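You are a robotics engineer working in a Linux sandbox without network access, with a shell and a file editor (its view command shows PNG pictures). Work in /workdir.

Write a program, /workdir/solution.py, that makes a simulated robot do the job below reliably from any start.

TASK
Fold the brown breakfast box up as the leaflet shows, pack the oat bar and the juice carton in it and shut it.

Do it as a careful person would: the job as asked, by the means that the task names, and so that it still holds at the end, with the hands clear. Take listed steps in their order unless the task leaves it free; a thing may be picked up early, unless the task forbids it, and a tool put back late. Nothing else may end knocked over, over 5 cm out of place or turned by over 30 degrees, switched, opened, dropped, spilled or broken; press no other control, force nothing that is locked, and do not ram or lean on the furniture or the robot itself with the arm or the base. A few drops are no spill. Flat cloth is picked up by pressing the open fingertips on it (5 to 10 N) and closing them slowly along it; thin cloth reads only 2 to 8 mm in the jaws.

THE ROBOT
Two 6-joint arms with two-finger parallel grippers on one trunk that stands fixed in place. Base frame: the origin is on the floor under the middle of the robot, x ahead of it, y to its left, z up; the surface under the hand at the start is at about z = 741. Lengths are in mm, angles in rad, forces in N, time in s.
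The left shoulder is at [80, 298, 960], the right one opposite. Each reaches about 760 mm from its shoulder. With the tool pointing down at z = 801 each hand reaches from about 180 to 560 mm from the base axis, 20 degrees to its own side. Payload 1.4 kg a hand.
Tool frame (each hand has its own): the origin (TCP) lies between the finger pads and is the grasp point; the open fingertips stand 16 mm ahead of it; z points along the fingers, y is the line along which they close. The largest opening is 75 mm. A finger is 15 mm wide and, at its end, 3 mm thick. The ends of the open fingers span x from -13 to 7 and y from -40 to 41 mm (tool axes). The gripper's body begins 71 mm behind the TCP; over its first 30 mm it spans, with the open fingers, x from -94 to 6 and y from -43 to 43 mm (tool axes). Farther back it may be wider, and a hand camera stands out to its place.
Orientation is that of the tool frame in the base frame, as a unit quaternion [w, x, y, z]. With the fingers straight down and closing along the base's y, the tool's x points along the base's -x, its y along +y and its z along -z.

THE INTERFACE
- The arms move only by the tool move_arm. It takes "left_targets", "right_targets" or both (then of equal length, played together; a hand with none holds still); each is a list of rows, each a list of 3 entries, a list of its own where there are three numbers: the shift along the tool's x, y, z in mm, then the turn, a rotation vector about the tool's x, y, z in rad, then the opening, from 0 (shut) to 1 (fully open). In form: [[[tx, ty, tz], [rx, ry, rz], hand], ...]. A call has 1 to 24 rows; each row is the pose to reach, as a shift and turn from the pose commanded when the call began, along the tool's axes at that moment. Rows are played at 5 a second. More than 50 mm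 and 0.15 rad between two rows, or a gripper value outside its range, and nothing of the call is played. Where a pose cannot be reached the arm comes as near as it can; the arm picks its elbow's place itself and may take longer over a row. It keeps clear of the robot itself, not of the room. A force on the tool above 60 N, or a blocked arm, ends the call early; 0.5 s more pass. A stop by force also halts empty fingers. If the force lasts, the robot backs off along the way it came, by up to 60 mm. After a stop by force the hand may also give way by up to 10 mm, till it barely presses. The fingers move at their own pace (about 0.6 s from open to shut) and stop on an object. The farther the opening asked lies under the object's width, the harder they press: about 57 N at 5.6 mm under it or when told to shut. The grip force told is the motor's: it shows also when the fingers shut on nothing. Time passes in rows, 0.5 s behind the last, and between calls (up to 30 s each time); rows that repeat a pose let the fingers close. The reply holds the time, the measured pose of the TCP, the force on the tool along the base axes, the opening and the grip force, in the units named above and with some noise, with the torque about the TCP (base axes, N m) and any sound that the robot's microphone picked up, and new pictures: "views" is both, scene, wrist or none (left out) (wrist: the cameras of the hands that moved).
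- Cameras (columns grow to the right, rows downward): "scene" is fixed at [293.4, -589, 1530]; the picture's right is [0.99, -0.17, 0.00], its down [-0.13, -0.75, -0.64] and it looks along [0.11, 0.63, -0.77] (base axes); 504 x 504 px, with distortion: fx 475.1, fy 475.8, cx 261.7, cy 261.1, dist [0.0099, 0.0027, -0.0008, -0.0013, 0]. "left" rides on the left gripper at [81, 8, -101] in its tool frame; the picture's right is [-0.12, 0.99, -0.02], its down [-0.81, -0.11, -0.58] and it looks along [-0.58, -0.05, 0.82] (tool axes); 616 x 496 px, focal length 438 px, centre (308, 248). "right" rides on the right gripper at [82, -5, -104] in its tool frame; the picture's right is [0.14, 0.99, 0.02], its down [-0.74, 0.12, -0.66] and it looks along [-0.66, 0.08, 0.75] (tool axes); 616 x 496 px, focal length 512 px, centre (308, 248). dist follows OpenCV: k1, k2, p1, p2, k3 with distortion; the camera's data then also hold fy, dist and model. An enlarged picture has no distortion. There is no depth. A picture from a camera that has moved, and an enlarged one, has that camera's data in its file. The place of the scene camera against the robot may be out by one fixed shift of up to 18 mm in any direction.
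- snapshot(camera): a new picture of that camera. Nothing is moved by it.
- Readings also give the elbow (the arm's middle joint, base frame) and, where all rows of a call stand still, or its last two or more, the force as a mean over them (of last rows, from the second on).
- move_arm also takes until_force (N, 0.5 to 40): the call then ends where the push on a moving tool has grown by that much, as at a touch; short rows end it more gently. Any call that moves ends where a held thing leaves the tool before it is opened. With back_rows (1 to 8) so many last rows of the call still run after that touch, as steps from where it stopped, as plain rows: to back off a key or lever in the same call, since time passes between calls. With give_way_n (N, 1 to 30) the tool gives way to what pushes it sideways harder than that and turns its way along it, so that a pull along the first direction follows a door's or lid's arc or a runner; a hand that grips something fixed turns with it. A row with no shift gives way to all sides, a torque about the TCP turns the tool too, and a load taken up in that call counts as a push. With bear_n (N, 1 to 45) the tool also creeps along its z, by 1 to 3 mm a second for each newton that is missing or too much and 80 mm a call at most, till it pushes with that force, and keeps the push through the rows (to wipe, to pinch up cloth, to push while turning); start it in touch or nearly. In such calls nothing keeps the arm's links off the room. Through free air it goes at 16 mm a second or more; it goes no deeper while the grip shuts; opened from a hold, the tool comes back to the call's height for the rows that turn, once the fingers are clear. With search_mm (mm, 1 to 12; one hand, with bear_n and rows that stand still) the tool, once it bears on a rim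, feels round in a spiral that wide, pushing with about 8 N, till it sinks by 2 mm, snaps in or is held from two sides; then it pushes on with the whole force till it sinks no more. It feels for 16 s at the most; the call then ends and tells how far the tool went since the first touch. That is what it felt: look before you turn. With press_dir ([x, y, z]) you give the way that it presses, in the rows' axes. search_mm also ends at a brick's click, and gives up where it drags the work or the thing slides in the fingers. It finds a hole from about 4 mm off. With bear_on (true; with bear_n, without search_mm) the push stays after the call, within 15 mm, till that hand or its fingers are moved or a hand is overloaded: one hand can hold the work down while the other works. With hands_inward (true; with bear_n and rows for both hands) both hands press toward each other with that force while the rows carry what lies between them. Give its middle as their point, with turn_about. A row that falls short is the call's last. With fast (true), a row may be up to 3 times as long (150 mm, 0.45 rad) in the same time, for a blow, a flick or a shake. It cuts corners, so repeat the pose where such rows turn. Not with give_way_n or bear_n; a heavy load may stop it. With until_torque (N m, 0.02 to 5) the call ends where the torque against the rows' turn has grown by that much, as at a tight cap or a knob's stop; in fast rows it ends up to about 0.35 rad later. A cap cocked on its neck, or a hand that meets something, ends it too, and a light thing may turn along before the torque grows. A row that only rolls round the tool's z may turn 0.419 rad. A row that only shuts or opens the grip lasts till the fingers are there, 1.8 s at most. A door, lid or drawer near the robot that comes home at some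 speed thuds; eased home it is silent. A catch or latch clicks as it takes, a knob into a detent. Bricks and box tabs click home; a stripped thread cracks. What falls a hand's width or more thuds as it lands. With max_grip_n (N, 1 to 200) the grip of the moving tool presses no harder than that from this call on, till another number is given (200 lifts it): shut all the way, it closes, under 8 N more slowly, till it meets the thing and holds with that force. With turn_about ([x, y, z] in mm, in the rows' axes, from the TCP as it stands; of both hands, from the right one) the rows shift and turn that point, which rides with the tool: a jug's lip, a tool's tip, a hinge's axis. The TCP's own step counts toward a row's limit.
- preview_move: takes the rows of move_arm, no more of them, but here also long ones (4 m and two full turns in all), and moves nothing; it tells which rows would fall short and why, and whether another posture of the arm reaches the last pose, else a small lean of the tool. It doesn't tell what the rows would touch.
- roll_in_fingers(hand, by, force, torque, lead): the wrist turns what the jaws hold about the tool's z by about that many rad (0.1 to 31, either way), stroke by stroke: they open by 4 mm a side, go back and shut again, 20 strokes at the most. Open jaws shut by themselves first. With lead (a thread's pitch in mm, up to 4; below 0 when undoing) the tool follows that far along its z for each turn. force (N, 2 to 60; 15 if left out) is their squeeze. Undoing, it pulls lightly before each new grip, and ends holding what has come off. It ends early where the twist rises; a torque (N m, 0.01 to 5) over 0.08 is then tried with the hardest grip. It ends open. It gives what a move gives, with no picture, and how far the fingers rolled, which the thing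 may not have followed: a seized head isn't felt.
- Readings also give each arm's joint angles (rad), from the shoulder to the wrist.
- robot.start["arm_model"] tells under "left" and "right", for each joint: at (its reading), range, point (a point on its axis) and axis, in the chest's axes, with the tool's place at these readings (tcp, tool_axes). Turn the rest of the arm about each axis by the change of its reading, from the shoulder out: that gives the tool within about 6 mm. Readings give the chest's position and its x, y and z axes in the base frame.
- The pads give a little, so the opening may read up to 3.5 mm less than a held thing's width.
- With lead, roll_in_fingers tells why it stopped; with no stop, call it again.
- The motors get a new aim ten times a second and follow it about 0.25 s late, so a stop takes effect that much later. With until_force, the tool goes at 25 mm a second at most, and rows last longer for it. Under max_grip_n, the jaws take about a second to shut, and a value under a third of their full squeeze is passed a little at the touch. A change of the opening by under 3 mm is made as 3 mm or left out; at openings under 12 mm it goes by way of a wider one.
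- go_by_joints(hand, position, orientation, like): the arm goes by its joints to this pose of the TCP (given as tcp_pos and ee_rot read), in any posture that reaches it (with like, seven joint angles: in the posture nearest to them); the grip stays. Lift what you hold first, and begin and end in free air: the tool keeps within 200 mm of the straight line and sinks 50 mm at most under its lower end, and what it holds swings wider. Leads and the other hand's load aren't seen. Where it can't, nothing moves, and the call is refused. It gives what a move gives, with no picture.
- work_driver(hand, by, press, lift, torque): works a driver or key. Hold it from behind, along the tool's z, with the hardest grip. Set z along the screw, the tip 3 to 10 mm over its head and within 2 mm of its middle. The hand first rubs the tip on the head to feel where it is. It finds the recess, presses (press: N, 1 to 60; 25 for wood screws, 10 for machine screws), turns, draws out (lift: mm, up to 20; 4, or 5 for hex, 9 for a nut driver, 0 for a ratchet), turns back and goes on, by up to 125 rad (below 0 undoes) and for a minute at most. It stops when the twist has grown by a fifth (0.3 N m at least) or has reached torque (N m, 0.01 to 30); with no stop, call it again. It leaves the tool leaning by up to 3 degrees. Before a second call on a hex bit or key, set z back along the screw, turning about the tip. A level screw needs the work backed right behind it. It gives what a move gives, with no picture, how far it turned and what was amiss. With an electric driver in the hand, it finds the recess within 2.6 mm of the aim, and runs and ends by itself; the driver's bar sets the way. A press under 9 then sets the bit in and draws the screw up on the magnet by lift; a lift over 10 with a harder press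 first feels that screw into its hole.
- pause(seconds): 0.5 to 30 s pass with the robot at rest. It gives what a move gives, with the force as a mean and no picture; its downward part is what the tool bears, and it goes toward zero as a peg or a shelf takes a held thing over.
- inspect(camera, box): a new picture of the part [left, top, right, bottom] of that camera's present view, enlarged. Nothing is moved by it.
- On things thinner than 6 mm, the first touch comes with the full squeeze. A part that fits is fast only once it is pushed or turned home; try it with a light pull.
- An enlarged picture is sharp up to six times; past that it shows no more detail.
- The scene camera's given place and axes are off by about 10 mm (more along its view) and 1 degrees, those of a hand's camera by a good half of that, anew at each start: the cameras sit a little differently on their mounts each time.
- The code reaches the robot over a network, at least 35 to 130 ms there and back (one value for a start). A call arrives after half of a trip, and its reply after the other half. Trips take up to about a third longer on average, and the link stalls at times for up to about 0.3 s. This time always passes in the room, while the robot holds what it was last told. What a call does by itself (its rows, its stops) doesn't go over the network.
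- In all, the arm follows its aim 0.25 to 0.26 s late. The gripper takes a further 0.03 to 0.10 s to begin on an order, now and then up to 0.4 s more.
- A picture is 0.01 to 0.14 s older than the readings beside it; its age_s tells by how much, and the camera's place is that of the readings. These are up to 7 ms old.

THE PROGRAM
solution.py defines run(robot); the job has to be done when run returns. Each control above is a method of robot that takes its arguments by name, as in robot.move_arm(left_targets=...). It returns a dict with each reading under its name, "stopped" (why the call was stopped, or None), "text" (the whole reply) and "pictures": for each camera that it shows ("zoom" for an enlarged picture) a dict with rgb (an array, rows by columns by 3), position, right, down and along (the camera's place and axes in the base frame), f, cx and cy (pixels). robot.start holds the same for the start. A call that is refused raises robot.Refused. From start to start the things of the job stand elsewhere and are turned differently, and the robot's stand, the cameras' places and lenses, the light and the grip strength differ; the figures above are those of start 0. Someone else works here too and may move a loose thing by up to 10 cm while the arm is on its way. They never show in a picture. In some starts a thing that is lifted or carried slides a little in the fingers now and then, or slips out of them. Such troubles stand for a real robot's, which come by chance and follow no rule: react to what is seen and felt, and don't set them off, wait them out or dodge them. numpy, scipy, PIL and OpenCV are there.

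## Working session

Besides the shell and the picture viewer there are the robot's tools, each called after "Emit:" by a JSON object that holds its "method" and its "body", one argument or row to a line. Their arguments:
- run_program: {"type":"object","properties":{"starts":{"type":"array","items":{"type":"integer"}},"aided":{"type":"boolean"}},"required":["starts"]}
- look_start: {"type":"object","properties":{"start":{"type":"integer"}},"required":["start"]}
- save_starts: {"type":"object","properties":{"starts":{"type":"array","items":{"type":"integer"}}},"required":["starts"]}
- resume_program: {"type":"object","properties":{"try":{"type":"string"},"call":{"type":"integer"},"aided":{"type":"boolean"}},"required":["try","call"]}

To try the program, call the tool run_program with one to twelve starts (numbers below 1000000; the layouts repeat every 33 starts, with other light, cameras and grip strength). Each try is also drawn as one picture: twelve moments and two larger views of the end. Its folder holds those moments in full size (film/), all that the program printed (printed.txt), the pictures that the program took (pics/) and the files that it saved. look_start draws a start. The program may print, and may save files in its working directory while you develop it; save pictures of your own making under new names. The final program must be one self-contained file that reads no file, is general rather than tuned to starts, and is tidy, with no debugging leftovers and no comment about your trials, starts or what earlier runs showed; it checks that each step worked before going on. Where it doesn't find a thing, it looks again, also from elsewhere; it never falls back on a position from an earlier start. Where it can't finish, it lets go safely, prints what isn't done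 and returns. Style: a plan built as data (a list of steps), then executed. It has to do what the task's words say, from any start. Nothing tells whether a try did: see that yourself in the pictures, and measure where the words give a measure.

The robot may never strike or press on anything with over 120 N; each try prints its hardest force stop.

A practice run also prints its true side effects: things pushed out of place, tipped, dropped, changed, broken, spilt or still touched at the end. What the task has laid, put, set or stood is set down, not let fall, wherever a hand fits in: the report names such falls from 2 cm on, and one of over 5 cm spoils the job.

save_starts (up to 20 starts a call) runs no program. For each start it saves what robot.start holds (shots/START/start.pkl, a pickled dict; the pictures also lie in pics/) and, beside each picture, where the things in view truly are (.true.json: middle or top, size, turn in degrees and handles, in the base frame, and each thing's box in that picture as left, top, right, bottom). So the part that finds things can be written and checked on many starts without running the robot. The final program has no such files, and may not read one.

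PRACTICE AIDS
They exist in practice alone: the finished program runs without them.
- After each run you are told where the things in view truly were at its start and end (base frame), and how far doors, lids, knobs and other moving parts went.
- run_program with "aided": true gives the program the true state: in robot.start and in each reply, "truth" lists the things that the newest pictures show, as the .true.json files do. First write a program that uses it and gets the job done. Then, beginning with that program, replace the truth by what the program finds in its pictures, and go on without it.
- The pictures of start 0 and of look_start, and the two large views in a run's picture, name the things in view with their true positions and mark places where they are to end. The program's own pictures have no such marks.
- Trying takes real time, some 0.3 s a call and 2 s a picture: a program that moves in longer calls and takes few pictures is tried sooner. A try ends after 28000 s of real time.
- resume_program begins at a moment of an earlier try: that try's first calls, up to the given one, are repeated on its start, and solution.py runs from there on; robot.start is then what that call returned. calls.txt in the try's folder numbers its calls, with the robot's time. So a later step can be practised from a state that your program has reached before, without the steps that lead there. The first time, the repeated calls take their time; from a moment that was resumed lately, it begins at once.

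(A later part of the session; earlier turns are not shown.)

```bash
cd /workdir && cat src/e_items.py && cat src/g_prepare.py
```

```text
FLOOR_TONES = (-1.35, -1.48, -1.8)  # log colour of the box's inside against the grey table
INSIDE = np.dstack(np.mgrid[-98:99:2, -62:63:2])


class Item:
    """A thing to pack. Its pose is on the table under its middle, with x along its length."""

    CORNERS = np.array(list(itertools.product((-.5, .5), (-.5, .5), (0, 1))))
    WAYS = np.c_[cos(np.arange(0, 360, 10)), sin(np.arange(0, 360, 10))]

    def __init__(self, name, size, weight, colour):
        self.name, self.weight, self.colour = name, weight, colour
        self.usual = self.size = np.array(size, float)
        self.pose = None

    def block(self):
        return Block(self.pose @ shift(z=self.size[2] / 2), self.size / 2)

    def mask(self, view, label=True):
        """The pixels of this thing's colour and, if asked, those of the cream labels that adjoin them."""
        red, green, blue = cv2.split(np.log(view.raw / view.camera.white))
        shown = ~view.hidden & (view.raw.max(-1) > 25)
        coloured = self.colour(red, green, blue) & shown
        if not label:
            return coloured.astype("uint8")
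        cream = (cv2.blur(green - blue, (5, 5)) > .05) & (red - blue < .25) & (green > -.25) & shown
        cream = cv2.morphologyEx(cream.astype("uint8"), cv2.MORPH_OPEN, np.ones((5, 5)))
        _, patches = cv2.connectedComponents(cv2.dilate(cream, np.ones((7, 7))))
        return cream & np.isin(patches, patches[coloured]) | coloured

    def spot(self, view, level):
        """The likeliest patch of this thing's colour on the table: its merit, place and outline."""
        mask, balanced = self.mask(view), view.raw / view.camera.white
        grey = (np.ptp(np.log(balanced), axis=-1) < .17) & (balanced[..., 1] > .4)
        count, labels = cv2.connectedComponents(cv2.dilate(mask, np.ones((45, 45))))
        found = []
        for label in np.flatnonzero(np.bincount(labels[mask > 0], minlength=count) > 150):
            hull = cv2.convexHull(np.argwhere((labels == label) & (mask > 0))[:, ::-1].astype("int32"))[:, 0]
            ground = view.on_level(hull, level + self.size[2] / 2)
            place, sides, _ = cv2.minAreaRect(ground[:, :2].astype("f"))
            ring = cv2.polylines(np.zeros_like(mask), [hull], True, 1, 30)
            ring = (cv2.fillConvexPoly(ring, hull, 0) > 0) & ~view.hidden
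            fill = max(sides) / self.usual[0]
            if 130 < place[0] < 740 and abs(place[1]) < 660 and .3 < fill < 1.9 and grey[ring].mean() > .3:
                found.append((grey[ring].mean() * min(fill, 1), np.array([*place, level]), hull))
        return max(found, key=lambda entry: entry[0], default=None)

    def measure(self, views, level):
        """Fits a brick to the outlines in two views, which may disagree a little. Gives how well it fits, in mm."""
        spots = [(view, *spot[1:]) for view in views if (spot := self.spot(view, level))]
        if not spots:
            return np.inf
        sights = []
        for view, place, hull in spots:
            edge = cv2.dilate(np.pad(view.hidden[1:-1, 1:-1], 1, constant_values=1).astype("uint8"), np.ones((13, 13)))
            outermost = hull[(hull @ self.WAYS.T).argmax(0)]
            sights.append((view, (outermost * self.WAYS).sum(1), edge[outermost[:, 1], outermost[:, 0]] > 0,
                           view.project(place)[1] / view.focal))

        def brick(values, shape):
            return shift(*values[:2], level) @ rz(values[2]), shape * (1 + values[[3, 3, 4]] / 100)

        def misfit(values, shape):
            pose, size = brick(values, shape)
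            rows = [values[3:5] / 2 + (values[3:5] / 8) ** 5, values[5:]]
            for sign, (view, extent, cut, scale) in zip((1, -1), sights):
                corners = apply(shift(*sign * values[5:]) @ pose, self.CORNERS * size)
                over = ((view.project(corners)[0] @ self.WAYS.T).max(0) - extent) * scale - .8
                rows.append(np.where(over < 0, over, ~cut * over / (1 + abs(over)) ** .7))
            return np.concatenate(rows)

        fits = [(least_squares(misfit, [*spots[0][1][:2], angle, 0, 0, 0, 0], args=(shape,), max_nfev=30), shape, odds)
                for shape, odds in ((self.usual, 1), (self.usual[[0, 2, 1]], 1.3)) for angle in (0, 45, 90, 135)]
        best, shape, _ = min(fits, key=lambda entry: entry[0].cost * entry[2])
        self.pose, self.size = brick(best.x, shape)
        whole = sum(np.mean(~cut) for _, _, cut, _ in sights)
        return np.sqrt(np.mean(best.fun ** 2)) if whole > .85 else 9.

    def seen_at(self, pose, view, slack):
        """Whether a view shows this thing's colour at a pose, and next to none just beside it."""
        def count(margin):
            corners = view.project(apply(pose, self.CORNERS * (self.size + (2 * margin, 2 * margin, 2))))[0]
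            hull = cv2.convexHull(corners.clip(-5000, 5000).astype("int32"))
            area = cv2.fillConvexPoly(np.zeros_like(mask), hull, 1) & ~view.hidden
            return (mask & area).sum(), area.sum()

        mask = self.mask(view, label=False)
        (within, area), (near, _), (around, _) = count(0), count(slack), count(slack + 20)
        return within > .08 * area + 50 and near > .96 * around

    def marks_in(self, box, view, label=False):
        """For the points within the box's walls: 1 where a view shows this thing, -1 where it doesn't, 0 if hidden.

        The light in there is dim and brown, so colours are judged against the floor's.
        """
        points = np.dstack([INSIDE, np.full(INSIDE.shape[:2], THICK + self.size[2])])
        pixels, depth = view.project(apply(box.pose, points))
        walls = ray_lengths(box.panels(), view.pose[:3, 3], view.rays(pixels.reshape(-1, 2))).min(1)
        shown = (walls.reshape(depth.shape) > depth) & (sample(view.hidden.astype("f"), pixels) == 0)
        if not shown.any():
            return np.zeros(shown.shape)
        tones = [np.log(sample(channel, pixels)) for channel in cv2.split(view.raw)]
        red, green, blue = (tone - np.median(tone[shown]) + usual for tone, usual in zip(tones, FLOOR_TONES))
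        own = shown & (self.colour(red, green, blue) | label & (blue > -1.15))
        return 2. * cv2.morphologyEx(own.astype("uint8"), cv2.MORPH_OPEN, np.ones((3, 3))) - shown

    def seen_in(self, box, view):
        """The points within the box's walls where a view shows this thing's colour."""
        return INSIDE[self.marks_in(box, view) > 0]

    def middle_in(self, box, views):
        """Where some views show this thing and its bright label lying lengthwise in the box, if they do."""
        marks = np.mean([self.marks_in(box, view, label=True) for view in views], 0)
        cells = (self.size[1::-1] / 2).astype(int)
        match = cv2.boxFilter(marks, -1, cells, normalize=False, borderType=cv2.BORDER_CONSTANT)
        return INSIDE[match > .97 * match.max()].mean(0) if match.max() > 50 else None


def breakfast():
    return {"oat bar": Item("oat bar", (111, 38, 18), .4, lambda r, g, b: (g - r > .17) & (g - b > .08)),
            "juice carton": Item("juice carton", (82.5, 48, 31), 1.3,
                                 lambda r, g, b: (r - b > .7) & (r - g > .3) & (r > -1))}


# ------------------------------------------------------------------------------ getting ready

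# For the right hand: where its camera stands and which way it looks.
SURVEY = [(350, -220, -85), (250, -350, -10), (230, -150, 15), (300, -300, 80)]
# For the right hand: the offset of the point looked at, swing, way of the lean, lean, distance.
TOUR = [(90, 0, 90, 35, 40, 290), (90, 0, 60, 70, 20, 340), (90, 0, 90, 0, 50, 290), (0, 0, 80, 0, 30, 320),
        (0, -110, 60, -70, 50, 280), (60, 0, 90, -70, 50, 280), (0, -60, 0, -30, 10, 330), (60, 0, -90, -70, 20, 300),
        (60, 0, -90, 0, 0, 320), (90, 0, -90, 0, 40, 290), (0, -110, -90, 35, 50, 280), (0, -110, -30, 70, 50, 330),
        (0, 40, -90, 70, 55, 280)]

# For the right hand: where a thing may wait, the best place first.
ASIDE = [(585, -335), (500, -370), (400, -370), (520, -440), (400, -480)]
GENTLE = 3.6  # the least grip on the things to pack


def survey(job, side):
    views = []
    for x, y, way in SURVEY:
        job.fly(side, shift(x + 80 * cos(way), side * (y + 80 * sin(way)), 975) @ aim(180 + side * way, 180, 3), FULL)
        views.append(job.view(side))
    job.rest(side)
    return views


def learn_the_place(job):
    """Finds the flat blank and the two things, and calibrates both arms on the blank."""
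    for side in sorted(NAMES, key=lambda side: side * job.arms[side].goal[1, 3]):
        job.rest(side)
    views = {side: survey(job, side) for side in NAMES}
    for side, camera in job.cameras.items():
        camera.learn_white(views[side])
    rough, _ = find_flat(views[1] + views[-1], shift(380, 0, 740), 280, range(-180, 180, 4))
    calibration = Calibration(list(job.cameras.values()), rough)
    middle = apply(rough, (0, 40, 0))
    for side, camera in job.cameras.items():
        for dx, dy, *way in TOUR:
            point = np.clip(middle[0], 370, 410) + dx, side * (np.clip(side * middle[1] - 60, -150, 30) + dy), 740
            with suppress(Trouble):
                if job.face(side, np.array(point), *way):
                    views[side].append(job.view(side))
                    calibration.add(views[side][-1])
        job.rest(side)
        camera.arm.learn_lag(views[side])
    if min(map(calibration.agreeing, job.cameras.values())) < 7:
        raise Trouble("the views of the blank do not agree")
    job.box, job.level = Box(calibration.place), calibration.place[2, 3]
    job.near, job.far = apply(job.box.pose, RIM_POINT)[:, 0].min() + 10, max(farthest(job.box.pose) + 8, 630)
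    for arm in job.arms.values():
        arm.goal = arm.base @ arm.tool(arm.true_joints(arm.wanted)) @ TIP
    for view in views[1] + views[-1]:
        view.pose = view.camera.pose(view)
    for item in job.items.values():
        guess_item(job, item, views[1] + views[-1])


def farthest(pose):
    return apply(pose, RIM_POINT)[:, 0].max()


def guess_item(job, item, views):
    """Takes the place that the most views agree on."""
    spots = [spot for view in views if (spot := item.spot(view, job.level))]
    if spots:
        def backing(spot):
            return sum(merit * max(0, 1 - norm(place - spot[1]) / 70) for merit, place, _ in spots)
        item.pose = shift(*max(spots, key=backing)[1])
    return bool(spots)


def side_of(job, item):
    return 1 if item.pose[1, 3] < job.box.pose[1, 3] else -1


def find_item(job, item):
    """Measures a thing from close by, and looks round for it if it is not there."""
    for _ in range(4):
        error = np.inf
        if item.pose is not None:
            side = side_of(job, item)
            views = [job.view(side) for swing in (55, -55) if job.face(side, item.pose[:3, 3], swing, distance=290)]
            error = item.measure(views, job.level)
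        if error < 2.5:
            return
        if np.isinf(error):
            for side in job.free_sides():
                job.rest(side)
            guess_item(job, item, [view for side in job.free_sides() for view in survey(job, side)])
    raise Trouble(f"the {item.name} is not to be found")


def grip_pose(item, flip, lean, slant=0):
    """The fingertips' pose in a thing's own frame, for a shallow grip across its middle."""
    orientation = rz(flip) @ rx(slant) @ aim(0, 0, lean)
    height = max(6.5 + item.size[1] / 2 * abs(sin(slant)), item.size[2] - 15) + .1 * lean
    along = orientation[:3, 2]
    return shift(*(0, 0, item.size[2] / 2) + along * (height - item.size[2] / 2) / along[2]) @ orientation


def take(job, item, grip):
    """Grips a thing. Gives up, with the hand above it, if it has been moved meanwhile."""
    side, before = side_of(job, item), item.pose
    arm, opening = job.arms[side], min(item.size[1] + 24, FULL)
    job.fly(side, before @ grip @ shift(z=-45), opening)
    if not item.seen_at(before, job.view(side), 9 if job.wary else 20):
        return False
    job.go(side, grip, frame=before, speed=50)
    job.rig.settle(arm)
    clasp(job, side, abs(grip[:3, 1]) @ item.size)
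    if not holds(job, side, item):
        job.let_go(side, opening, 45)
        return False
    return True


def clasp(job, side, width):
    """Closes the jaws on a soft thing till they just hold it.

    The jaws make no stroke under 3 mm, and one that starts from a light touch can crush a carton, whatever their limit.
    So each stroke starts from clear of the thing, and ends 1 mm narrower than the last.
    """
    arm = job.arms[side]
    job.go(side, At(opening=width + 4), dwell=3, max_grip_n=GENTLE)
    for _ in range(16):
        if arm.squeeze > GENTLE:
            return
        for opening in arm.width + np.array([6, 2, -.1]):
            job.go(side, At(opening=min(opening, FULL)), dwell=1, max_grip_n=200)


def holds(job, side, item):
    arm = job.arms[side]
    return -8 < arm.width - item.size[1] < 14 and arm.squeeze > GENTLE / 3


def place_aside(job, side):
    """The best place beside the blank that it does not sweep over on its way to lying square."""
    places = [job.stand_at(x, y * side, job.bearing(side, (x, y * side))) for x, y in ASIDE]
    if job.box.angles["back wall"] > 45:
        return places[0]
    card = np.vstack([apply(stage, RIM_POINT) for stage in squaring(job, np.linspace(0, 1, 12))])
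    return max(places, key=lambda place: min((abs(apply(inv(place), card)[:, :2]) - (60, 26)).max(1).min(), 15))


def is_aside(job, item):
    place = place_aside(job, side_of(job, item))
    return apart(place, item.pose)[0] < 25 and abs(wrap(heading(item.pose) - heading(place), 180)) < 25


def way_aside(job, item, side):
    """A grip, and the places and height by which it takes a thing aside or, failing that, nearer to hand.

    A thing that can only be gripped askew is not lifted, but slid.
    """
    arm, options = job.arms[side], []
    router = Router(arm, job.arms[-side], job.blocks()[1:2], FULL)
    for flip, lean, slant in itertools.product((0, 180), (-22, -10, 5, 15, 22, 28, 35), (0, 7, -7, 14, -14, 21, -21)):
        grip, handy = grip_pose(item, flip, lean, slant), job.stand_at(440, -300 * side, 180 - flip)
        distance, angle = apart(item.pose, handy)
        goals = [(40, blend(item.pose, handy, 1 / max(1, distance / 110, angle / 60)))]
        goals += [(0, place_aside(job, side) @ rz(-flip))] * (abs(slant) < 10)
        for cost, goal in goals:
            places = [blend(item.pose, goal, share) for share in np.linspace(0, 1, 6)]
            postures = [arm.solve(place @ grip @ shift(z=-back)) for place in places for back in (0, 50)]
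            if all(q is not None and q[2] > .45 for q in postures):
                room = router.gaps(np.array(postures)).min(0)
                cost += 2 * abs(slant) + abs(lean - 12) / 3 + max(0, 20 - room.min()) + max(0, 38 - room[0])
                options += [(cost, grip, places, 18 * (abs(slant) < 10))] * bool(room.min() > 0)
    if not options:
        raise Trouble(f"the {item.name} is out of reach")
    return min(options, key=lambda option: option[0])[1:]


def put_aside(job, name):
    """Moves a thing, just above the table, to where it is out of the way and easy to take."""
    item = job.items[name]
    for _ in range(7):
        find_item(job, item)
        side = side_of(job, item)
        if is_aside(job, item):
            return
        grip, places, lift = way_aside(job, item, side)
        if take(job, item, grip):
            carried = [At(place @ shift(z=lift) @ grip, force=(0, 0, item.weight * bool(lift))) for place in places]
            job.go(side, carried[0], *carried, frame=BASE, speed=80, laden=True)
            job.go(side, places[-1] @ grip, frame=BASE, speed=30)
            job.let_go(side, FULL, 50)
            item.pose = places[-1]
    raise Trouble(f"the {name} is still in the way")


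# Where a fingertip can move the blank: x, y, the way that it pushes, and how far off that way it can push.
TOP_SEATS = [(x, y, 0, 120) for y, row in ((-95, (-70, 0, 70)), (0, (-215, -140, 140, 215)), (100, (-70, 0, 70)),
                                           (205, (-120, 0, 120)), (290, (0,))) for x in row]
RIM_SEATS = [(side * x, y, 90 + side * (way - 90), spread) for side in NAMES for x, y, way, spread in (
    (70, -139, 90, 18), (171, -105, 180, 18), (171, -72, 135, 58), (232, -65, 92, 18), (254, 0, 180, 18),
    (232, 65, -92, 18), (171, 72, -135, 58), (137, 157, 137, 18), (161, 215, 180, 18), (96, 264, -145, 50),
    (50, 332, -90, 18))]


def look_at_blank(job):
    views = [job.view(side) for side in NAMES
             if job.face(side, apply(job.box.pose, (0, 40, 0)) - (0, 100 * side, 0), distance=320)]
    rough, _ = find_flat(views, job.box.pose, 140, range(-40, 41, 4))
    job.adopt(Fit(Box(job.stand_at(*rough[:2, 3], heading(rough))), views, (8, 8, .01, .01, .01, 3), idle=.5))


def squaring(job, shares):
    """Poses of the blank on its way to lying square before the robot, clear of the leaflet's stand."""
    stages = [blend(job.box.pose, job.stand_at(min(job.far - 330, 325), 10, -91), share) for share in shares]
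    limit = max(job.far, farthest(job.box.pose))
    return [shift(min(0, limit - farthest(stage))) @ stage for stage in stages]


def lies_square(job, leeway):
    distance, angle = apart(*squaring(job, (0, 1)))
    return distance < 10 * leeway and angle < 2.5 * leeway


def square_blank(job):
    """Slides the blank till it lies before the robot with its lid pointing away.

    Two fingertips press on top of it. Where they slip on the card, they push on its rim instead.
    """
    def travelled(start, end):
        return (apply(end, RIM_POINT) - apply(start, RIM_POINT)).ravel()

    look_at_blank(job)
    on_top, overshoot = True, 1.1
    for attempt in range(12):
        if lies_square(job, 1 + attempt / 5):
            return
        distance, angle = apart(*squaring(job, (0, 1)))
        stages = squaring(job, np.linspace(0, min(overshoot, 40 / max(angle, 1), 170 / distance), 6))
        paths = slide_paths(job, stages, on_top)
        job.rest(-1)
        for side, path in paths.items():
            job.fly(side, path[0], 0)
        job.box.pose = stages[4]
        job.together(paths, frame=BASE, speed=55)
        look_at_blank(job)
        meant, made = travelled(stages[0], stages[-1]), travelled(stages[0], job.box.pose)
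        followed = made @ meant / (meant @ meant)
        if followed < .4 and abs(meant).max() > 35:
            on_top, overshoot = not on_top, 1.1
        else:
            overshoot = 1 / np.clip(followed, .5, 1)
    raise Trouble("the blank does not slide into place")


def slide_paths(job, stages, on_top):
    """For both hands, waypoints that set a fingertip on or beside the blank, take it through the stages and leave it.

    Of the pairs of seats within reach, it takes the one that best overcomes the table's friction.
    """
    def wrench(point, force):
        (x, y, _), (fx, fy, _) = np.subtract(point, middle), force
        return fx, fy, (x * fy - y * fx) / radius

    def track(side, x, y, way, spread):
        def pose(stage, back=0, up=0):
            return shift(*apply(stage @ shift(x, y) @ rz(way), (-back, 0, height + up))) @ aim(yaw, bearing, lean)

        arm, points = job.arms[side], np.array([apply(stage, (x, y, 0)) for stage in stages])
        bearing, lean = job.bearing(side, points[2]), np.interp(norm(points - arm.shoulder, axis=1).max(), (380, 520), (0, 20))
        yaw = bearing + 65 * side
        if not on_top:  # fingers that lie along a slit of the rim wedge in it
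            yaw += np.clip(wrap(heading(stages[3]) + 90 - yaw, 180), -45, 45)
        poses = [pose(stages[0], run_up), *map(pose, stages)]
        above, *leaving = pose(stages[0], run_up, 25), pose(stages[-1], run_up), pose(stages[-1], run_up, 28)
        if any(arm.solve(each, SLACK) is None for each in [above, *poses, *leaving]) or points[:, 0].min() < job.near:
            return None
        postures = [arm.solve(each, SLACK) for each in poses]
        if Router(arm, job.arms[-side], obstacles, 0).gaps(np.array(postures))[:, :-1].min() < 25:
            return None
        drags = unit(np.diff(np.vstack([2 * points[0] - points[1], points]), axis=0))
        # Friction lifts a finger that is drawn in, and presses down one that is pushed out.
        inward = drags @ apply(rz(bearing), X)
        presses = np.full(len(drags), 7) if on_top else 1.7 + inward
        sliding = [At(each, force=pull * drag - press * Z) for each, drag, press in zip(poses[1:], drags, presses)]
        path = [above, poses[0], At(poses[0], force=-presses[0] * Z), *sliding, sliding[-1],
                At(poses[-1], force=-presses[-1] * Z), *leaving]
        strain = max(norm(point[:2] - (400, stage[1, 3] * .6 - 190 * side)) for point, stage in zip(points, stages))
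        pushes = [wrench((x, y, 0), apply(rz(way + off), X)) for off in (-spread, 0, spread)]
        return path, strain + 150 * (not on_top) * max(0, -inward.min()), pushes, arm.balls(np.array(postures), 0)

    def cost(pair):
        _, strains, pushes, (right, left) = zip(*pair)
        gap = (norm(right[:, :, None] - left[:, None], axis=-1) - BALLS[:, 4:5] - BALLS[:, 4]).min()
        effects = np.c_[np.vstack(pushes), np.full(6, 0 if on_top else .06)].T  # the last row counts the effort
        lack = np.mean([nnls(effects, np.r_[need, 0])[1] for need in needs])
        return sum(strains) + 100 * max(0, 55 - gap) + 2500 * lack

    seats, height, run_up, pull = (TOP_SEATS, 5, 0, 3.2) if on_top else (RIM_SEATS, 2, 18, 2)
    middle, radius, obstacles = np.array([0, 65, 0]), 150, job.blocks()[1:-len(PANELS)]
    steps = [inv(before) @ after for before, after in zip(stages[::2], stages[1::2])]
    needs = [unit(apply(step, middle) - middle + radius * rotvec(step)) for step in steps]
    pairs = list(itertools.product(*(filter(None, [track(side, *seat) for seat in seats]) for side in NAMES)))
    if not pairs:
        raise Trouble("the blank is out of reach")
    return {side: path for side, (path, *_) in zip(NAMES, min(pairs, key=cost))}
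```

```bash
cd /workdir && cat src/j_pack.py && cat w/im.py && cat w/t3.py && cat w/ed.py && cat src/z_plan.py
```

```text
# ----------------------------------------------------------------------------------- packing

def look_inside(job, side, item):
    """Finds the box anew. Gives the place in it where a thing shows, if it does."""
    def own_points(view):
        """The points of the thing's colour that are not part of another thing's print."""
        own = item.seen_in(job.box, view)
        others = np.vstack([other.seen_in(job.box, view) for other in job.items.values() if other is not item])
        return own[(norm(own[:, None] - others, axis=-1) > 12).all(1)]

    steep, views = job.views_of(side, (-40 * side, 0, 20), [(0, 0, 0, 240)]), job.views_of(side, (0, 0, 20))
    job.refit(views)
    points = max(map(own_points, steep + views), key=len)
    return shift(*(points.min(0) + points.max(0)) / 2, THICK) if len(points) > 24 else None


def carry(job, side, item, low, high):
    """Takes a gripped thing along two legs of a way in the box frame. Where the arm is stopped, it brings it back."""
    arm, way = job.arms[side], low + high
    try:
        for leg in (low, high):
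            job.go(side, *[At(pose, force=item.weight * Z) for pose in leg], speed=70, laden=True)
            if not holds(job, side, item):
                raise Trouble(f"the {item.name} has slipped")
    except Trouble:
        if holds(job, side, item):
            arm.halt()
            nearest = np.argmin([apart(arm.goal, job.box.pose @ pose)[0] for pose in way])
            job.go(side, *way[nearest::-1], speed=50)
        raise
    finally:
        item.pose = job.stand_at(*arm.goal[:2, 3], heading(arm.goal))


def pack(job, name, y, roll):
    """Lays a thing lengthwise in the box, at its own hand's end, while the other hand holds the box.

    The thing goes in rolled toward the front by `roll`, which keeps the hand off the open lid.
    """
    def at(x, y, z, roll=0):
        return shift(side * x, y, z + item.size[1] / 2 * abs(sin(roll))) @ rx(roll) @ rz(90 - 90 * side - flip) @ grip

    item = job.items[name]
    side = side_of(job, item)
    arm = job.arms[side]
    hold_side_wall(job, -side, 450, 90 * side, -90 - 25 * side)
    if apart(item.pose, job.box.pose)[0] < 220 and (place := look_inside(job, side, item)) is not None:
        item.pose = job.box.pose @ place
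        return
    put_aside(job, name)
    flip = 180 * (cos(heading(item.pose) - job.bearing(side, item.pose[:3, 3])) < 0)
    grip, x = grip_pose(item, flip, 20), min(86 - item.size[0] / 2, 36)
    if not take(job, item, grip):
        raise Trouble(f"the {name} was not taken")

    start = inv(job.box.pose) @ arm.goal
    carry(job, side, item, [start, shift(z=18) @ start, at(270, 50, 20), at(250, -15, 30)],
          [at(190, -15, 90, roll), *[at(x, 0, 90, roll)] * 2, at(x, 0, 70, roll), at(x, y, 20, roll)])
    job.rig.settle(arm)
    job.go(side, at(x, y, THICK, roll), speed=30)
    job.go(side, At(opening=arm.width + 9), dwell=3)
    job.go(side, shift(z=20) @ arm.goal @ shift(z=-70), frame=BASE, speed=60, max_grip_n=200)
    if look_inside(job, side, item) is None:
        raise Trouble(f"the {name} does not show in the box")


def push_back(job, name):
    """Pushes a packed thing to the back wall, to make room before it."""
    def at(y, z):
        return shift(x, y, z) @ rx(np.interp(y, (-20, 25), (0, 12))) @ mirrored(side, aim(0, 0, 20))

    item, side = job.items[name], job.free_sides()[0]
    x, before = np.clip((inv(job.box.pose) @ item.pose)[:2, 3] - (0, 42), (-45, -52), (45, -20))
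    job.reach(side, at(before, 90), 0)
    job.go(side, at(before, 10), speed=80)
    job.rig.settle(job.arms[side])
    job.go(side, At(at(60 - item.size[1], 10), force=.7 * Y), speed=50, dwell=3)
    job.go(side, at(-5, 12), at(-20, 90), speed=80)
    place = look_inside(job, side, item)
    if place is None or place[1, 3] < 25:
        raise Trouble(f"the {name} is not at the back wall")


def clear_walls(job, name):
    """Draws a packed thing off the front and side walls, if it lies where the flap or a wing has to go."""
    def on_top(point, off=0, push=0):
        return At(shift(*point, THICK + item.size[2] + 2 + off) @ rx(3) @ mirrored(side, aim(0, 0, 18)), 0, -push * Z)

    item, side = job.items[name], job.free_sides()[0]
    room = (91, 51) - item.size[:2] / 2
    for push in (3, 4, 5):
        place = item.middle_in(job.box, job.views_of(side, (70 * side, 0, 30)))
        if place is None or abs(place[0]) < room[0] and place[1] > -room[1]:
            return
        goal = np.clip(place, 12 - room, room - 12)
        job.reach(side, on_top(place, 60).pose, 0)
        job.go(side, on_top(place, 8), speed=60)
        job.go(side, on_top(place), on_top(place, 0, push), on_top(goal, 0, push), speed=20, dwell=2)
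        job.go(side, on_top(goal, 5), on_top(goal, 60), speed=60)
exec(open('/workdir/w/dev.py').read());import json
def cases(pattern):
    for d in sorted(sum((glob.glob(f'/workdir/runs/{p}') for p in pattern),[])):
        t=re.sub(' +',' ',open(d+'/log.txt').read());st=re.search(r'== (\d+): 1 ',t)
        if not st:continue
        job=undump(f'{d}/state_{st[1]}.pkl')[0]
        F=[f for f in sorted(glob.glob(d+'/pics/*.png'),key=lambda f:int(os.path.basename(f).split('_')[0])) if not os.path.basename(f).startswith('000')]
        C=[int(l.split()[0]) for l in open(d+'/calls.txt') if 'snapshot' in l]
        if len(F)!=len(C):continue
        for m in re.finditer(r' i (\d+) (oat bar|juice carton) (\S+) \[(.*?)\] (\S+) \[(.*?)\] ERR \[(.*?)\] (\S+) true size \[(.*?)\]',t):
            n=int(m[1]);k=max(i for i,c in enumerate(C) if c<=n);V=[]
            for f in F[k-1:k+1]:
                side=1 if 'right' in f else -1;p=json.load(open(f[:-3]+'json'));p['rgb']=cv2.imread(f)[...,::-1];job.arms[side].width=75;job.arms[side].motion=np.zeros(6)
                V.append(View(job.cameras[side],p,job.arms[-side]))
            num=lambda s:np.array(s.replace(',',' ').split(),float)
            yield os.path.basename(d).replace('start','')+f':{n}',m[2],V,job.level,num(m[4])-num(m[7])[:2],float(m[5])-float(m[8]),np.sort(num(m[9]))[::-1]
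def newmask(self, view, label=True):
    red, green, blue = cv2.split(np.log(view.raw / view.camera.white))
    shown = ~view.hidden & (view.raw.max(-1) > 25)
    coloured = self.colour(red, green, blue) & shown
    cream = (cv2.blur(green - blue, (5, 5)) > .05) & (red - blue < .25) & (green > -.25) & shown
    tone = cv2.GaussianBlur(red + green, (0, 0), 1) / 2
    even = cv2.morphologyEx(tone, cv2.MORPH_GRADIENT, np.ones((5, 5))) < EDGE
    _, areas = cv2.connectedComponents((even & shown).astype("uint8"), connectivity=4)
    plain = np.bincount(areas.ravel(), ~cream.ravel()) > PLAIN
    cream &= ~(plain[areas] & even)
    cream = cv2.morphologyEx(cream.astype("uint8"), cv2.MORPH_OPEN, np.ones((5, 5)))
    _, patches = cv2.connectedComponents(cv2.dilate(cream, np.ones((7, 7))))
    return cream & np.isin(patches, patches[coloured]) | coloured
EDGE,PLAIN=.06,15000
exec(open('/workdir/w/im.py').read())
old=Item.mask;ims=[];R=[];seen={}
for tag,name,V,level,xy,h,size in cases(sys.argv[1:]):
    key=(tag.split(':')[0],name,tuple((xy/15).round()))
    if key in seen or name[0]=='o' and len(R)%3:continue
    seen[key]=1;o=[]
    for f in(old,newmask):
        Item.mask=f;it=breakfast()[name];e=it.measure(V,level)
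        o.append([e,*([99]*5 if it.pose is None else [norm(it.pose[:2,3]-xy),wrap(heading(it.pose)-h,180),*(it.size-size)])])
    o=np.array(o);R.append(o)
    if abs(o[0]-o[1]).max()>1.5 or o[1,0]>1.5 or o[1,1]>4:
        print(tag,name[0],*o.round(1))
        for v in V:
            a,b=old(it,v),newmask(it,v)
            if (a!=b).sum()>150 and len(ims)<20:
                im=v.raw.clip(0,255).astype('uint8');im[(a>0)&(b==0)]=(0,0,255);cv2.drawContours(im,cv2.findContours(b,0,1)[0],-1,(255,0,255));u,w=v.project(np.array([*xy,level+15]))[0].astype(int).clip(130,366)
                im=im[w-130:w+130,u-130:u+130].copy();cv2.putText(im,tag,(2,16),0,.6,(0,0,0),2);ims.append(cv2.resize(im,(616,496)))
R=np.array(R);print(len(R),np.median(R,0),np.percentile(abs(R),95,axis=0))
if ims:montage(ims,5,1100,'/workdir/w/m.png')
def rep(f,*pairs):
    f='/workdir/src/'+f if '/' not in f else f;s=open(f).read()
    for a,b in zip(pairs[::2],pairs[1::2]):
        assert s.count(a)==1,(s.count(a),a);s=s.replace(a,b)
    open(f,'w').write(s)
def redef(f,text):
    """replace (or append) the top-level defs/classes, or indented methods, given in text"""
    import re
    f='/workdir/src/'+f if '/' not in f else f;s=open(f).read();text=text.strip('\n');ind=re.match(' *',text).group()
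    for part in re.split(r'\n\n+(?=%s(?:def|class) )'%ind,text):
        head=re.match(r' *(def|class) \w+',part).group();m=list(re.finditer(r'^%s\b.*\n(?:\n*%s .*\n)*'%(head,ind),s,re.M));assert len(m)<2,head
        if m:s=s[:m[0].start()]+part.rstrip('\n')+'\n'+s[m[0].end():]
        else:s+=('\n' if ind else '\n\n')+part.rstrip('\n')+'\n'
    open(f,'w').write(s)


# ---------------------------------------------------------------------------------- the plan

# `creases` names those that may stand at any angle when the step has gone wrong.
Step = namedtuple("Step", "title action arguments creases", defaults=((), ()))

PLAN = [
    Step("find the things and calibrate", learn_the_place),
    Step("put the oat bar aside", put_aside, ["oat bar"]),
    Step("put the juice carton aside", put_aside, ["juice carton"]),
    Step("square the blank", square_blank),
    Step("lay the oat bar ready", put_aside, ["oat bar"]),
    Step("lay the juice carton ready", put_aside, ["juice carton"]),
    Step("raise the back wall", raise_back_wall, [], ["back wall", "right back ear"]),
    Step("hold the back wall upright", hold_back_wall, [], ["back wall"]),
    Step("raise the front wall", raise_front_wall, [], ["front wall", "right front ear"]),
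    Step("crease the front wall", crease_front_wall, [], ["front wall"]),
    Step("fold the right back ear in", fold_ear, [1, 1], ["right back ear"]),
    Step("fold the right front ear in", fold_ear, [1, -1], ["right front ear"]),
    Step("roll the right side wall over its ears", close_side_wall, [1], side_parts(1)),
    Step("take the box by its right wall", hold_side_wall, [1, 425, 0, -90]),
    Step("fold the left back ear in", fold_ear, [-1, 1], ["left back ear"]),
    Step("fold the left front ear in", fold_ear, [-1, -1], ["left front ear"]),
    Step("roll the left side wall over its ears", close_side_wall, [-1], side_parts(-1)),
    Step("pack the oat bar", pack, ["oat bar", 22, 14]),
    Step("push the oat bar to the back", push_back, ["oat bar"]),
    Step("pack the juice carton", pack, ["juice carton", -17, -4]),
    Step("keep the juice carton off the walls", clear_walls, ["juice carton"]),
    Step("fold the tuck flap", fold_flap, [], ["flap"]),
    Step("set the box down", set_box_down),
    Step("fold the wings into the box", fold_wings, [], ["lid", "right wing", "left wing"]),
    Step("tuck the flap in", tuck_flap, [], ["lid", "flap", "right wing", "left wing"]),
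    Step("press the lid shut", press_lid, [], ["lid"]),
]
TRIES = 3


def carry_out(job, step):
    for attempt in range(1, TRIES + 1):
        job.wary = attempt < TRIES
        try:
            if attempt > 1:
                job.recover(step.creases)
            return step.action(job, *step.arguments)
        except Trouble as trouble:
            print(f"Could not {step.title} (attempt {attempt}): {trouble}.")
    raise Trouble(f"could not {step.title}")


def run(robot):
    job = Job(robot)
    for number, step in enumerate(PLAN):
        try:
            carry_out(job, step)
        except Trouble:
            print("Not done: " + "; ".join(rest.title for rest in PLAN[number:]) + ".")
            job.free_hands()
            break
    else:
        print("The box is folded, packed and shut.")
    for side in NAMES:
        with suppress(Trouble):
            job.rest(side)
```

```bash
cd /workdir && RUN=195_start86 w/lg '== .*: 1 ' '== .*: 6 ' | cut -c1-170 | head -90; echo; RUN=195_start60 w/lg '== .*: 10 ' '== .*: 11 ' | cut -c1-200 | head -50
```

```text
195_start86
== 81: 1 put the oat bar aside
 i 86 oat bar 0.5 [258.8 454. ] 58 [111.1 38. 17.8] ERR [-0.5 0.1 0.4] -1 true size [115.0, 40.0, 17.0]
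 seen_at 88 oat bar True
89 l [0 0 7] e[-2.5 2.3 0. ] f[0.2 -0.3 -0.2] w62.0
92 l [-338 -65 7] e[-0.3 1.7 0.8] f[0.1 -0. -1.6] w43.0
93 l [-338 -65 7] e[-1. 3.1 1.6] f[0.1 -0.1 -2.5] w49.0
94 l [-338 -65 7] e[-0.9 3.2 1.7] f[0.1 -0.1 -2.7] w45.0
95 l [-338 -65 7] e[-0.9 3.2 1.6] f[0.1 -0.1 -3. ] w42.0
96 l [-338 -65 7] e[-0.7 3.4 1.7] f[0.1 -0.1 -2.5] w48.0
97 l [-338 -65 7] e[-0.7 3.4 1.6] f[0.1 -0.1 -3. ] w44.0
98 l [-338 -65 7] e[-0.7 3.4 1.6] f[0.1 -0.1 -3. ] w41.0
99 l [-338 -65 7] e[-0.7 3.4 1.6] f[0.1 -0.1 -3. ] w47.0
100 l [-338 -65 7] e[-0.7 3.4 1.6] f[0.1 -0.1 -3. ] w43.0
101 l [-338 -65 7] e[-0.7 3.4 1.6] f[0.1 -0.1 -3. ] w40.0
102 l [-338 -65 7] e[-0.7 3.4 1.6] f[0.1 -0.1 -3. ] w46.0
103 l [-338 -65 7] e[-0.7 3.4 1.6] f[0.1 -0.1 -3. ] w42.0
104 l [-338 -65 7] e[-0.7 3.4 1.6] f[0.1 -0.1 -3. ] w39.5 g3.1
105 l [-338 -65 7] e[-0.7 3.4 1.6] f[0.1 -0.1 -3. ] w45.5
106 l [-338 -65 7] e[-0.7 3.4 1.6] f[0.1 -0.1 -3. ] w41.5
107 l [-338 -65 7] e[-0.7 3.4 1.6] f[0.1 -0.1 -3. ] w39.4 g5.9
108 l [500 370 757] e[2.9 -0. 0.7] f[-0.4 0.1 1. ] w39.4 g5.4
109 l [500 370 739] e[-2.6 -1.1 1.7] f[0.3 0.2 0. ] w39.5 g4.9
110 l [-222 163 7] e[0.9 -3.1 -2.7] f[-0.1 0.2 2.3] w75.0
111 l [496 369 788] e[1.8 -0.5 -0.3] f[-0.2 0.1 0.6] w75.0
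 i 116 oat bar 0.5 [496.7 368.7] 9 [111.7 38.2 17.8] ERR [0.4 0.3 0.4] -0 true size [115.0, 40.0, 17.0]
== 116: 2 put the juice carton aside
 i 121 juice carton 0.9 [441.7 -287. ] 158 [85.3 49.7 30.8] ERR [1.5 -0.8 -0.1] 0 true size [51.0, 88.0, 31.0]
 seen_at 123 juice carton True
124 r [1 0 17] e[4.4 1.1 -1.6] f[-0.4 -0.2 -0.1] w75.0
127 r [421 15 17] e[-0.4 0.2 1.1] f[0.1 0. -0.2] w55.5
128 r [421 15 17] e[-0.4 0.2 1.1] f[0.1 0. -0.2] w61.0
129 r [421 15 17] e[-0.4 0.2 1.1] f[0.1 0. -0.2] w57.0
130 r [421 15 17] e[-0.4 0.2 1.1] f[0.1 0. -0.2] w57.0
131 r [421 15 17] e[-0.4 0.2 1.1] f[0.1 0. -0.2] w63.0
132 r [421 15 17] e[-0.4 0.2 1.1] f[0.1 0. -0.2] w59.0
133 r [421 15 17] e[-0.4 0.2 1.1] f[0.1 0. -0.2] w56.0
134 r [421 15 17] e[-0.4 0.2 1.1] f[0.1 0. -0.2] w62.0
135 r [421 15 17] e[-0.4 0.2 1.1] f[0.1 0. -0.2] w58.0
136 r [421 15 17] e[-0.4 0.2 1.1] f[0.1 0. -0.2] w55.0
137 r [421 15 17] e[-0.4 0.2 1.1] f[0.1 0. -0.2] w61.0
138 r [421 15 17] e[-0.4 0.2 1.1] f[0.1 0. -0.2] w57.0
139 r [421 15 17] e[-0.4 0.2 1.1] f[0.1 0. -0.2] w54.0
140 r [421 15 17] e[-0.4 0.2 1.1] f[0.1 0. -0.2] w60.0
141 r [421 15 17] e[-0.4 0.2 1.1] f[0.1 0. -0.2] w56.0
142 r [421 15 17] e[-0.4 0.2 1.1] f[0.1 0. -0.2] w53.0
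143 r [421 15 17] e[-0.4 0.2 1.1] f[0.1 0. -0.2] w59.0
144 r [421 15 17] e[-0.4 0.2 1.1] f[0.1 0. -0.2] w55.0
145 r [421 15 17] e[-0.4 0.2 1.1] f[0.1 0. -0.2] w52.1
146 r [421 15 17] e[-0.4 0.2 1.1] f[0.1 0. -0.2] w58.1
147 r [421 15 17] e[-0.4 0.2 1.1] f[0.1 0. -0.2] w54.1
148 r [421 15 17] e[-0.4 0.2 1.2] f[0.1 0. -0.3] w51.3
149 r [421 15 17] e[-0.4 0.2 1.2] f[0.1 0. -0.3] w57.3
150 r [421 15 17] e[-0.4 0.2 1.2] f[0.1 0. -0.3] w53.4
151 r [421 15 17] e[-0.4 0.2 1.2] f[0.1 0. -0.3] w51.0 g4.2
152 r [584 -335 767] e[6.8 -0.3 6.3] f[-0.8 0.2 1.2] w50.3
153 r [584 -335 749] e[-1.3 0.5 -0.2] f[0. 0. 0.6] w50.3
154 r [488 151 17] e[-0.3 -0.4 -0.4] f[-0.2 -0.2 1. ] w75.0
155 r [572 -334 797] e[2.5 0.1 1.8] f[-0.1 -0.1 -0.8] w75.0
 i 159 juice carton 9.0 [445.2 -293.3] -10 [81.8 47.6 30.9] ERR [6.1 -8. -0. ] 11 true size [51.0, 88.0, 31.0]
 i 165 juice carton 1.1 [441.7 -287.1] -21 [85. 49.5 30.9] ERR [2.6 -1.8 -0.1] 0 true size [51.0, 88.0, 31.0]
 seen_at 167 juice carton True
168 r [-1 0 17] e[-2.6 0.3 -0.1] f[0.6 0.1 -1.3] w75.0
171 r [421 15 17] e[-0.1 0. -0.3] f[-0.1 0.3 -1. ] w54.0
172 r [421 15 17] e[-0.3 0.1 -0.3] f[-0. 0.1 -0.5] w60.0
173 r [421 15 17] e[-0.2 0.1 -0.3] f[-0. 0.3 -1. ] w56.0
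174 r [421 15 17] e[-0.2 0.1 -0.3] f[-0. 0.3 -1. ] w53.0
175 r [421 15 17] e[-0.3 0.1 -0.3] f[0. 0.2 -0.9] w59.0
176 r [421 15 17] e[-0.2 0.1 -0.3] f[-0. 0.3 -1. ] w55.0
177 r [421 15 17] e[-0.2 0.1 -0.3] f[-0. 0.3 -1. ] w52.0
178 r [421 15 17] e[-0.2 0.1 -0.3] f[-0. 0.3 -1. ] w58.0
179 r [421 15 17] e[-0.2 0.1 -0.3] f[-0. 0.3 -1. ] w54.0
180 r [421 15 17] e[-0.3 0.1 -0.3] f[-0. 0.3 -1. ] w51.3 g2.4
181 r [421 15 17] e[-0.3 0.1 -0.3] f[-0. 0.3 -1. ] w57.3
182 r [421 15 17] e[-0.3 0.1 -0.3] f[-0. 0.3 -1. ] w53.4
183 r [421 15 17] e[-0.3 0.1 -0.3] f[-0. 0.3 -1. ] w51.0 g4.8
184 r [584 -335 767] e[7.3 -1.5 6.6] f[-0.5 0.2 -0.2] w50.3
185 r [584 -335 749] e[-1.9 -0.2 -0.8] f[0. 0.1 0.9] w50.3
186 r [488 151 17] e[-0. -1.8 -3. ] f[-0.1 -0.2 1.6] w75.0
187 r [572 -334 797] e[1.8 -0.3 1.4] f[-0.6 0.1 1.4] w75.0
 i 191 juice carton 9.0 [443.1 -292.4] -11 [81.9 47.7 30.9] ERR [5.9 -7.1 -0. ] 10 true size [51.0, 88.0, 31.0]
 i 197 juice carton 1.0 [438.1 -286.5] 160 [85.6 49.8 30.7] ERR [1. -1.1 -0.1] 0 true size [51.0, 88.0, 31.0]
 seen_at 199 juice carton True
200 r [1 0 17] e[2.5 0.1 -0.6] f[-0. -0.1 0.7] w75.0
203 r [420 12 17] e[-0.9 3.7 1.4] f[0.1 -0.2 -0.7] w54.0
204 r [420 12 17] e[-0.4 3.5 1.3] f[0. -0.2 -0.6] w60.0
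205 r [420 12 17] e[-0.4 3.5 1.3] f[0. -0.2 -0.6] w56.0
206 r [420 12 17] e[0.1 3.6 1.1] f[-0. -0.2 -0.5] w53.0
207 r [420 12 17] e[-0.2 3.7 1.1] f[0. -0.2 -0.6] w59.0
208 r [420 12 17] e[-0.2 3.7 1.1] f[0. -0.2 -0.6] w55.0

195_start60
== 233: 10 fold the right back ear in
234 l [-90 67 58] e[-1.5 1.9 -1.8] f[0. 0.2 -4.3] w2.4
RETRY 236 the right arm cannot reach [561. -207. 772.] ['fold_ear:38', 'go:55', 'together:59']
237 r [197 35 75] e[-0.9 0.4 0.8] f[0.1 -0. -0.3] w14.1
238 r [525 -253 853] e[-1.1 -0.3 -0.6] f[-0.4 -0.2 0.9] w14.1
239 l [-93 69 56] e[-0.4 0.5 -0. ] f[0.2 0.1 -0.9] w2.4
241 l [-90 67 58] e[-2.1 -0.2 -1.6] f[0.5 -0.3 0.2] w15.3
243 l [-90 67 58] e[0.6 -1.1 1. ] f[-0.1 0. -0.3] w2.4
244 l [-90 67 58] e[0.5 -1.2 -0.3] f[-0.2 0.1 -2.1] w2.4
 # 248 0.89/542 moved [4.4 -7.3 1.4] 0.6 ERR [0.5 0.2 1.5] -0.1 t1 bw=83(82)
249 l [-94 73 55] e[-0.4 -2.2 -1.4] f[0.4 0.6 -4.3] w2.4
252 r [148 81 21] e[-6.2 -6.1 -0.6] f[1.4 1.6 1.1] w0.0
255 r [73 42 23] e[0.2 2. 3.5] f[0.3 0.8 1.2] w0.0
257 r [177 37 89] e[-0.6 3.4 3.5] f[0.4 -0.4 0.2] w0.0
 # 261 0.85/621 moved [-1. -1. -0.6] -0.4 ERR [0. 0.5 1.9] -0.2 rbe=94(88)
== 261: 11 fold the right front ear in
```

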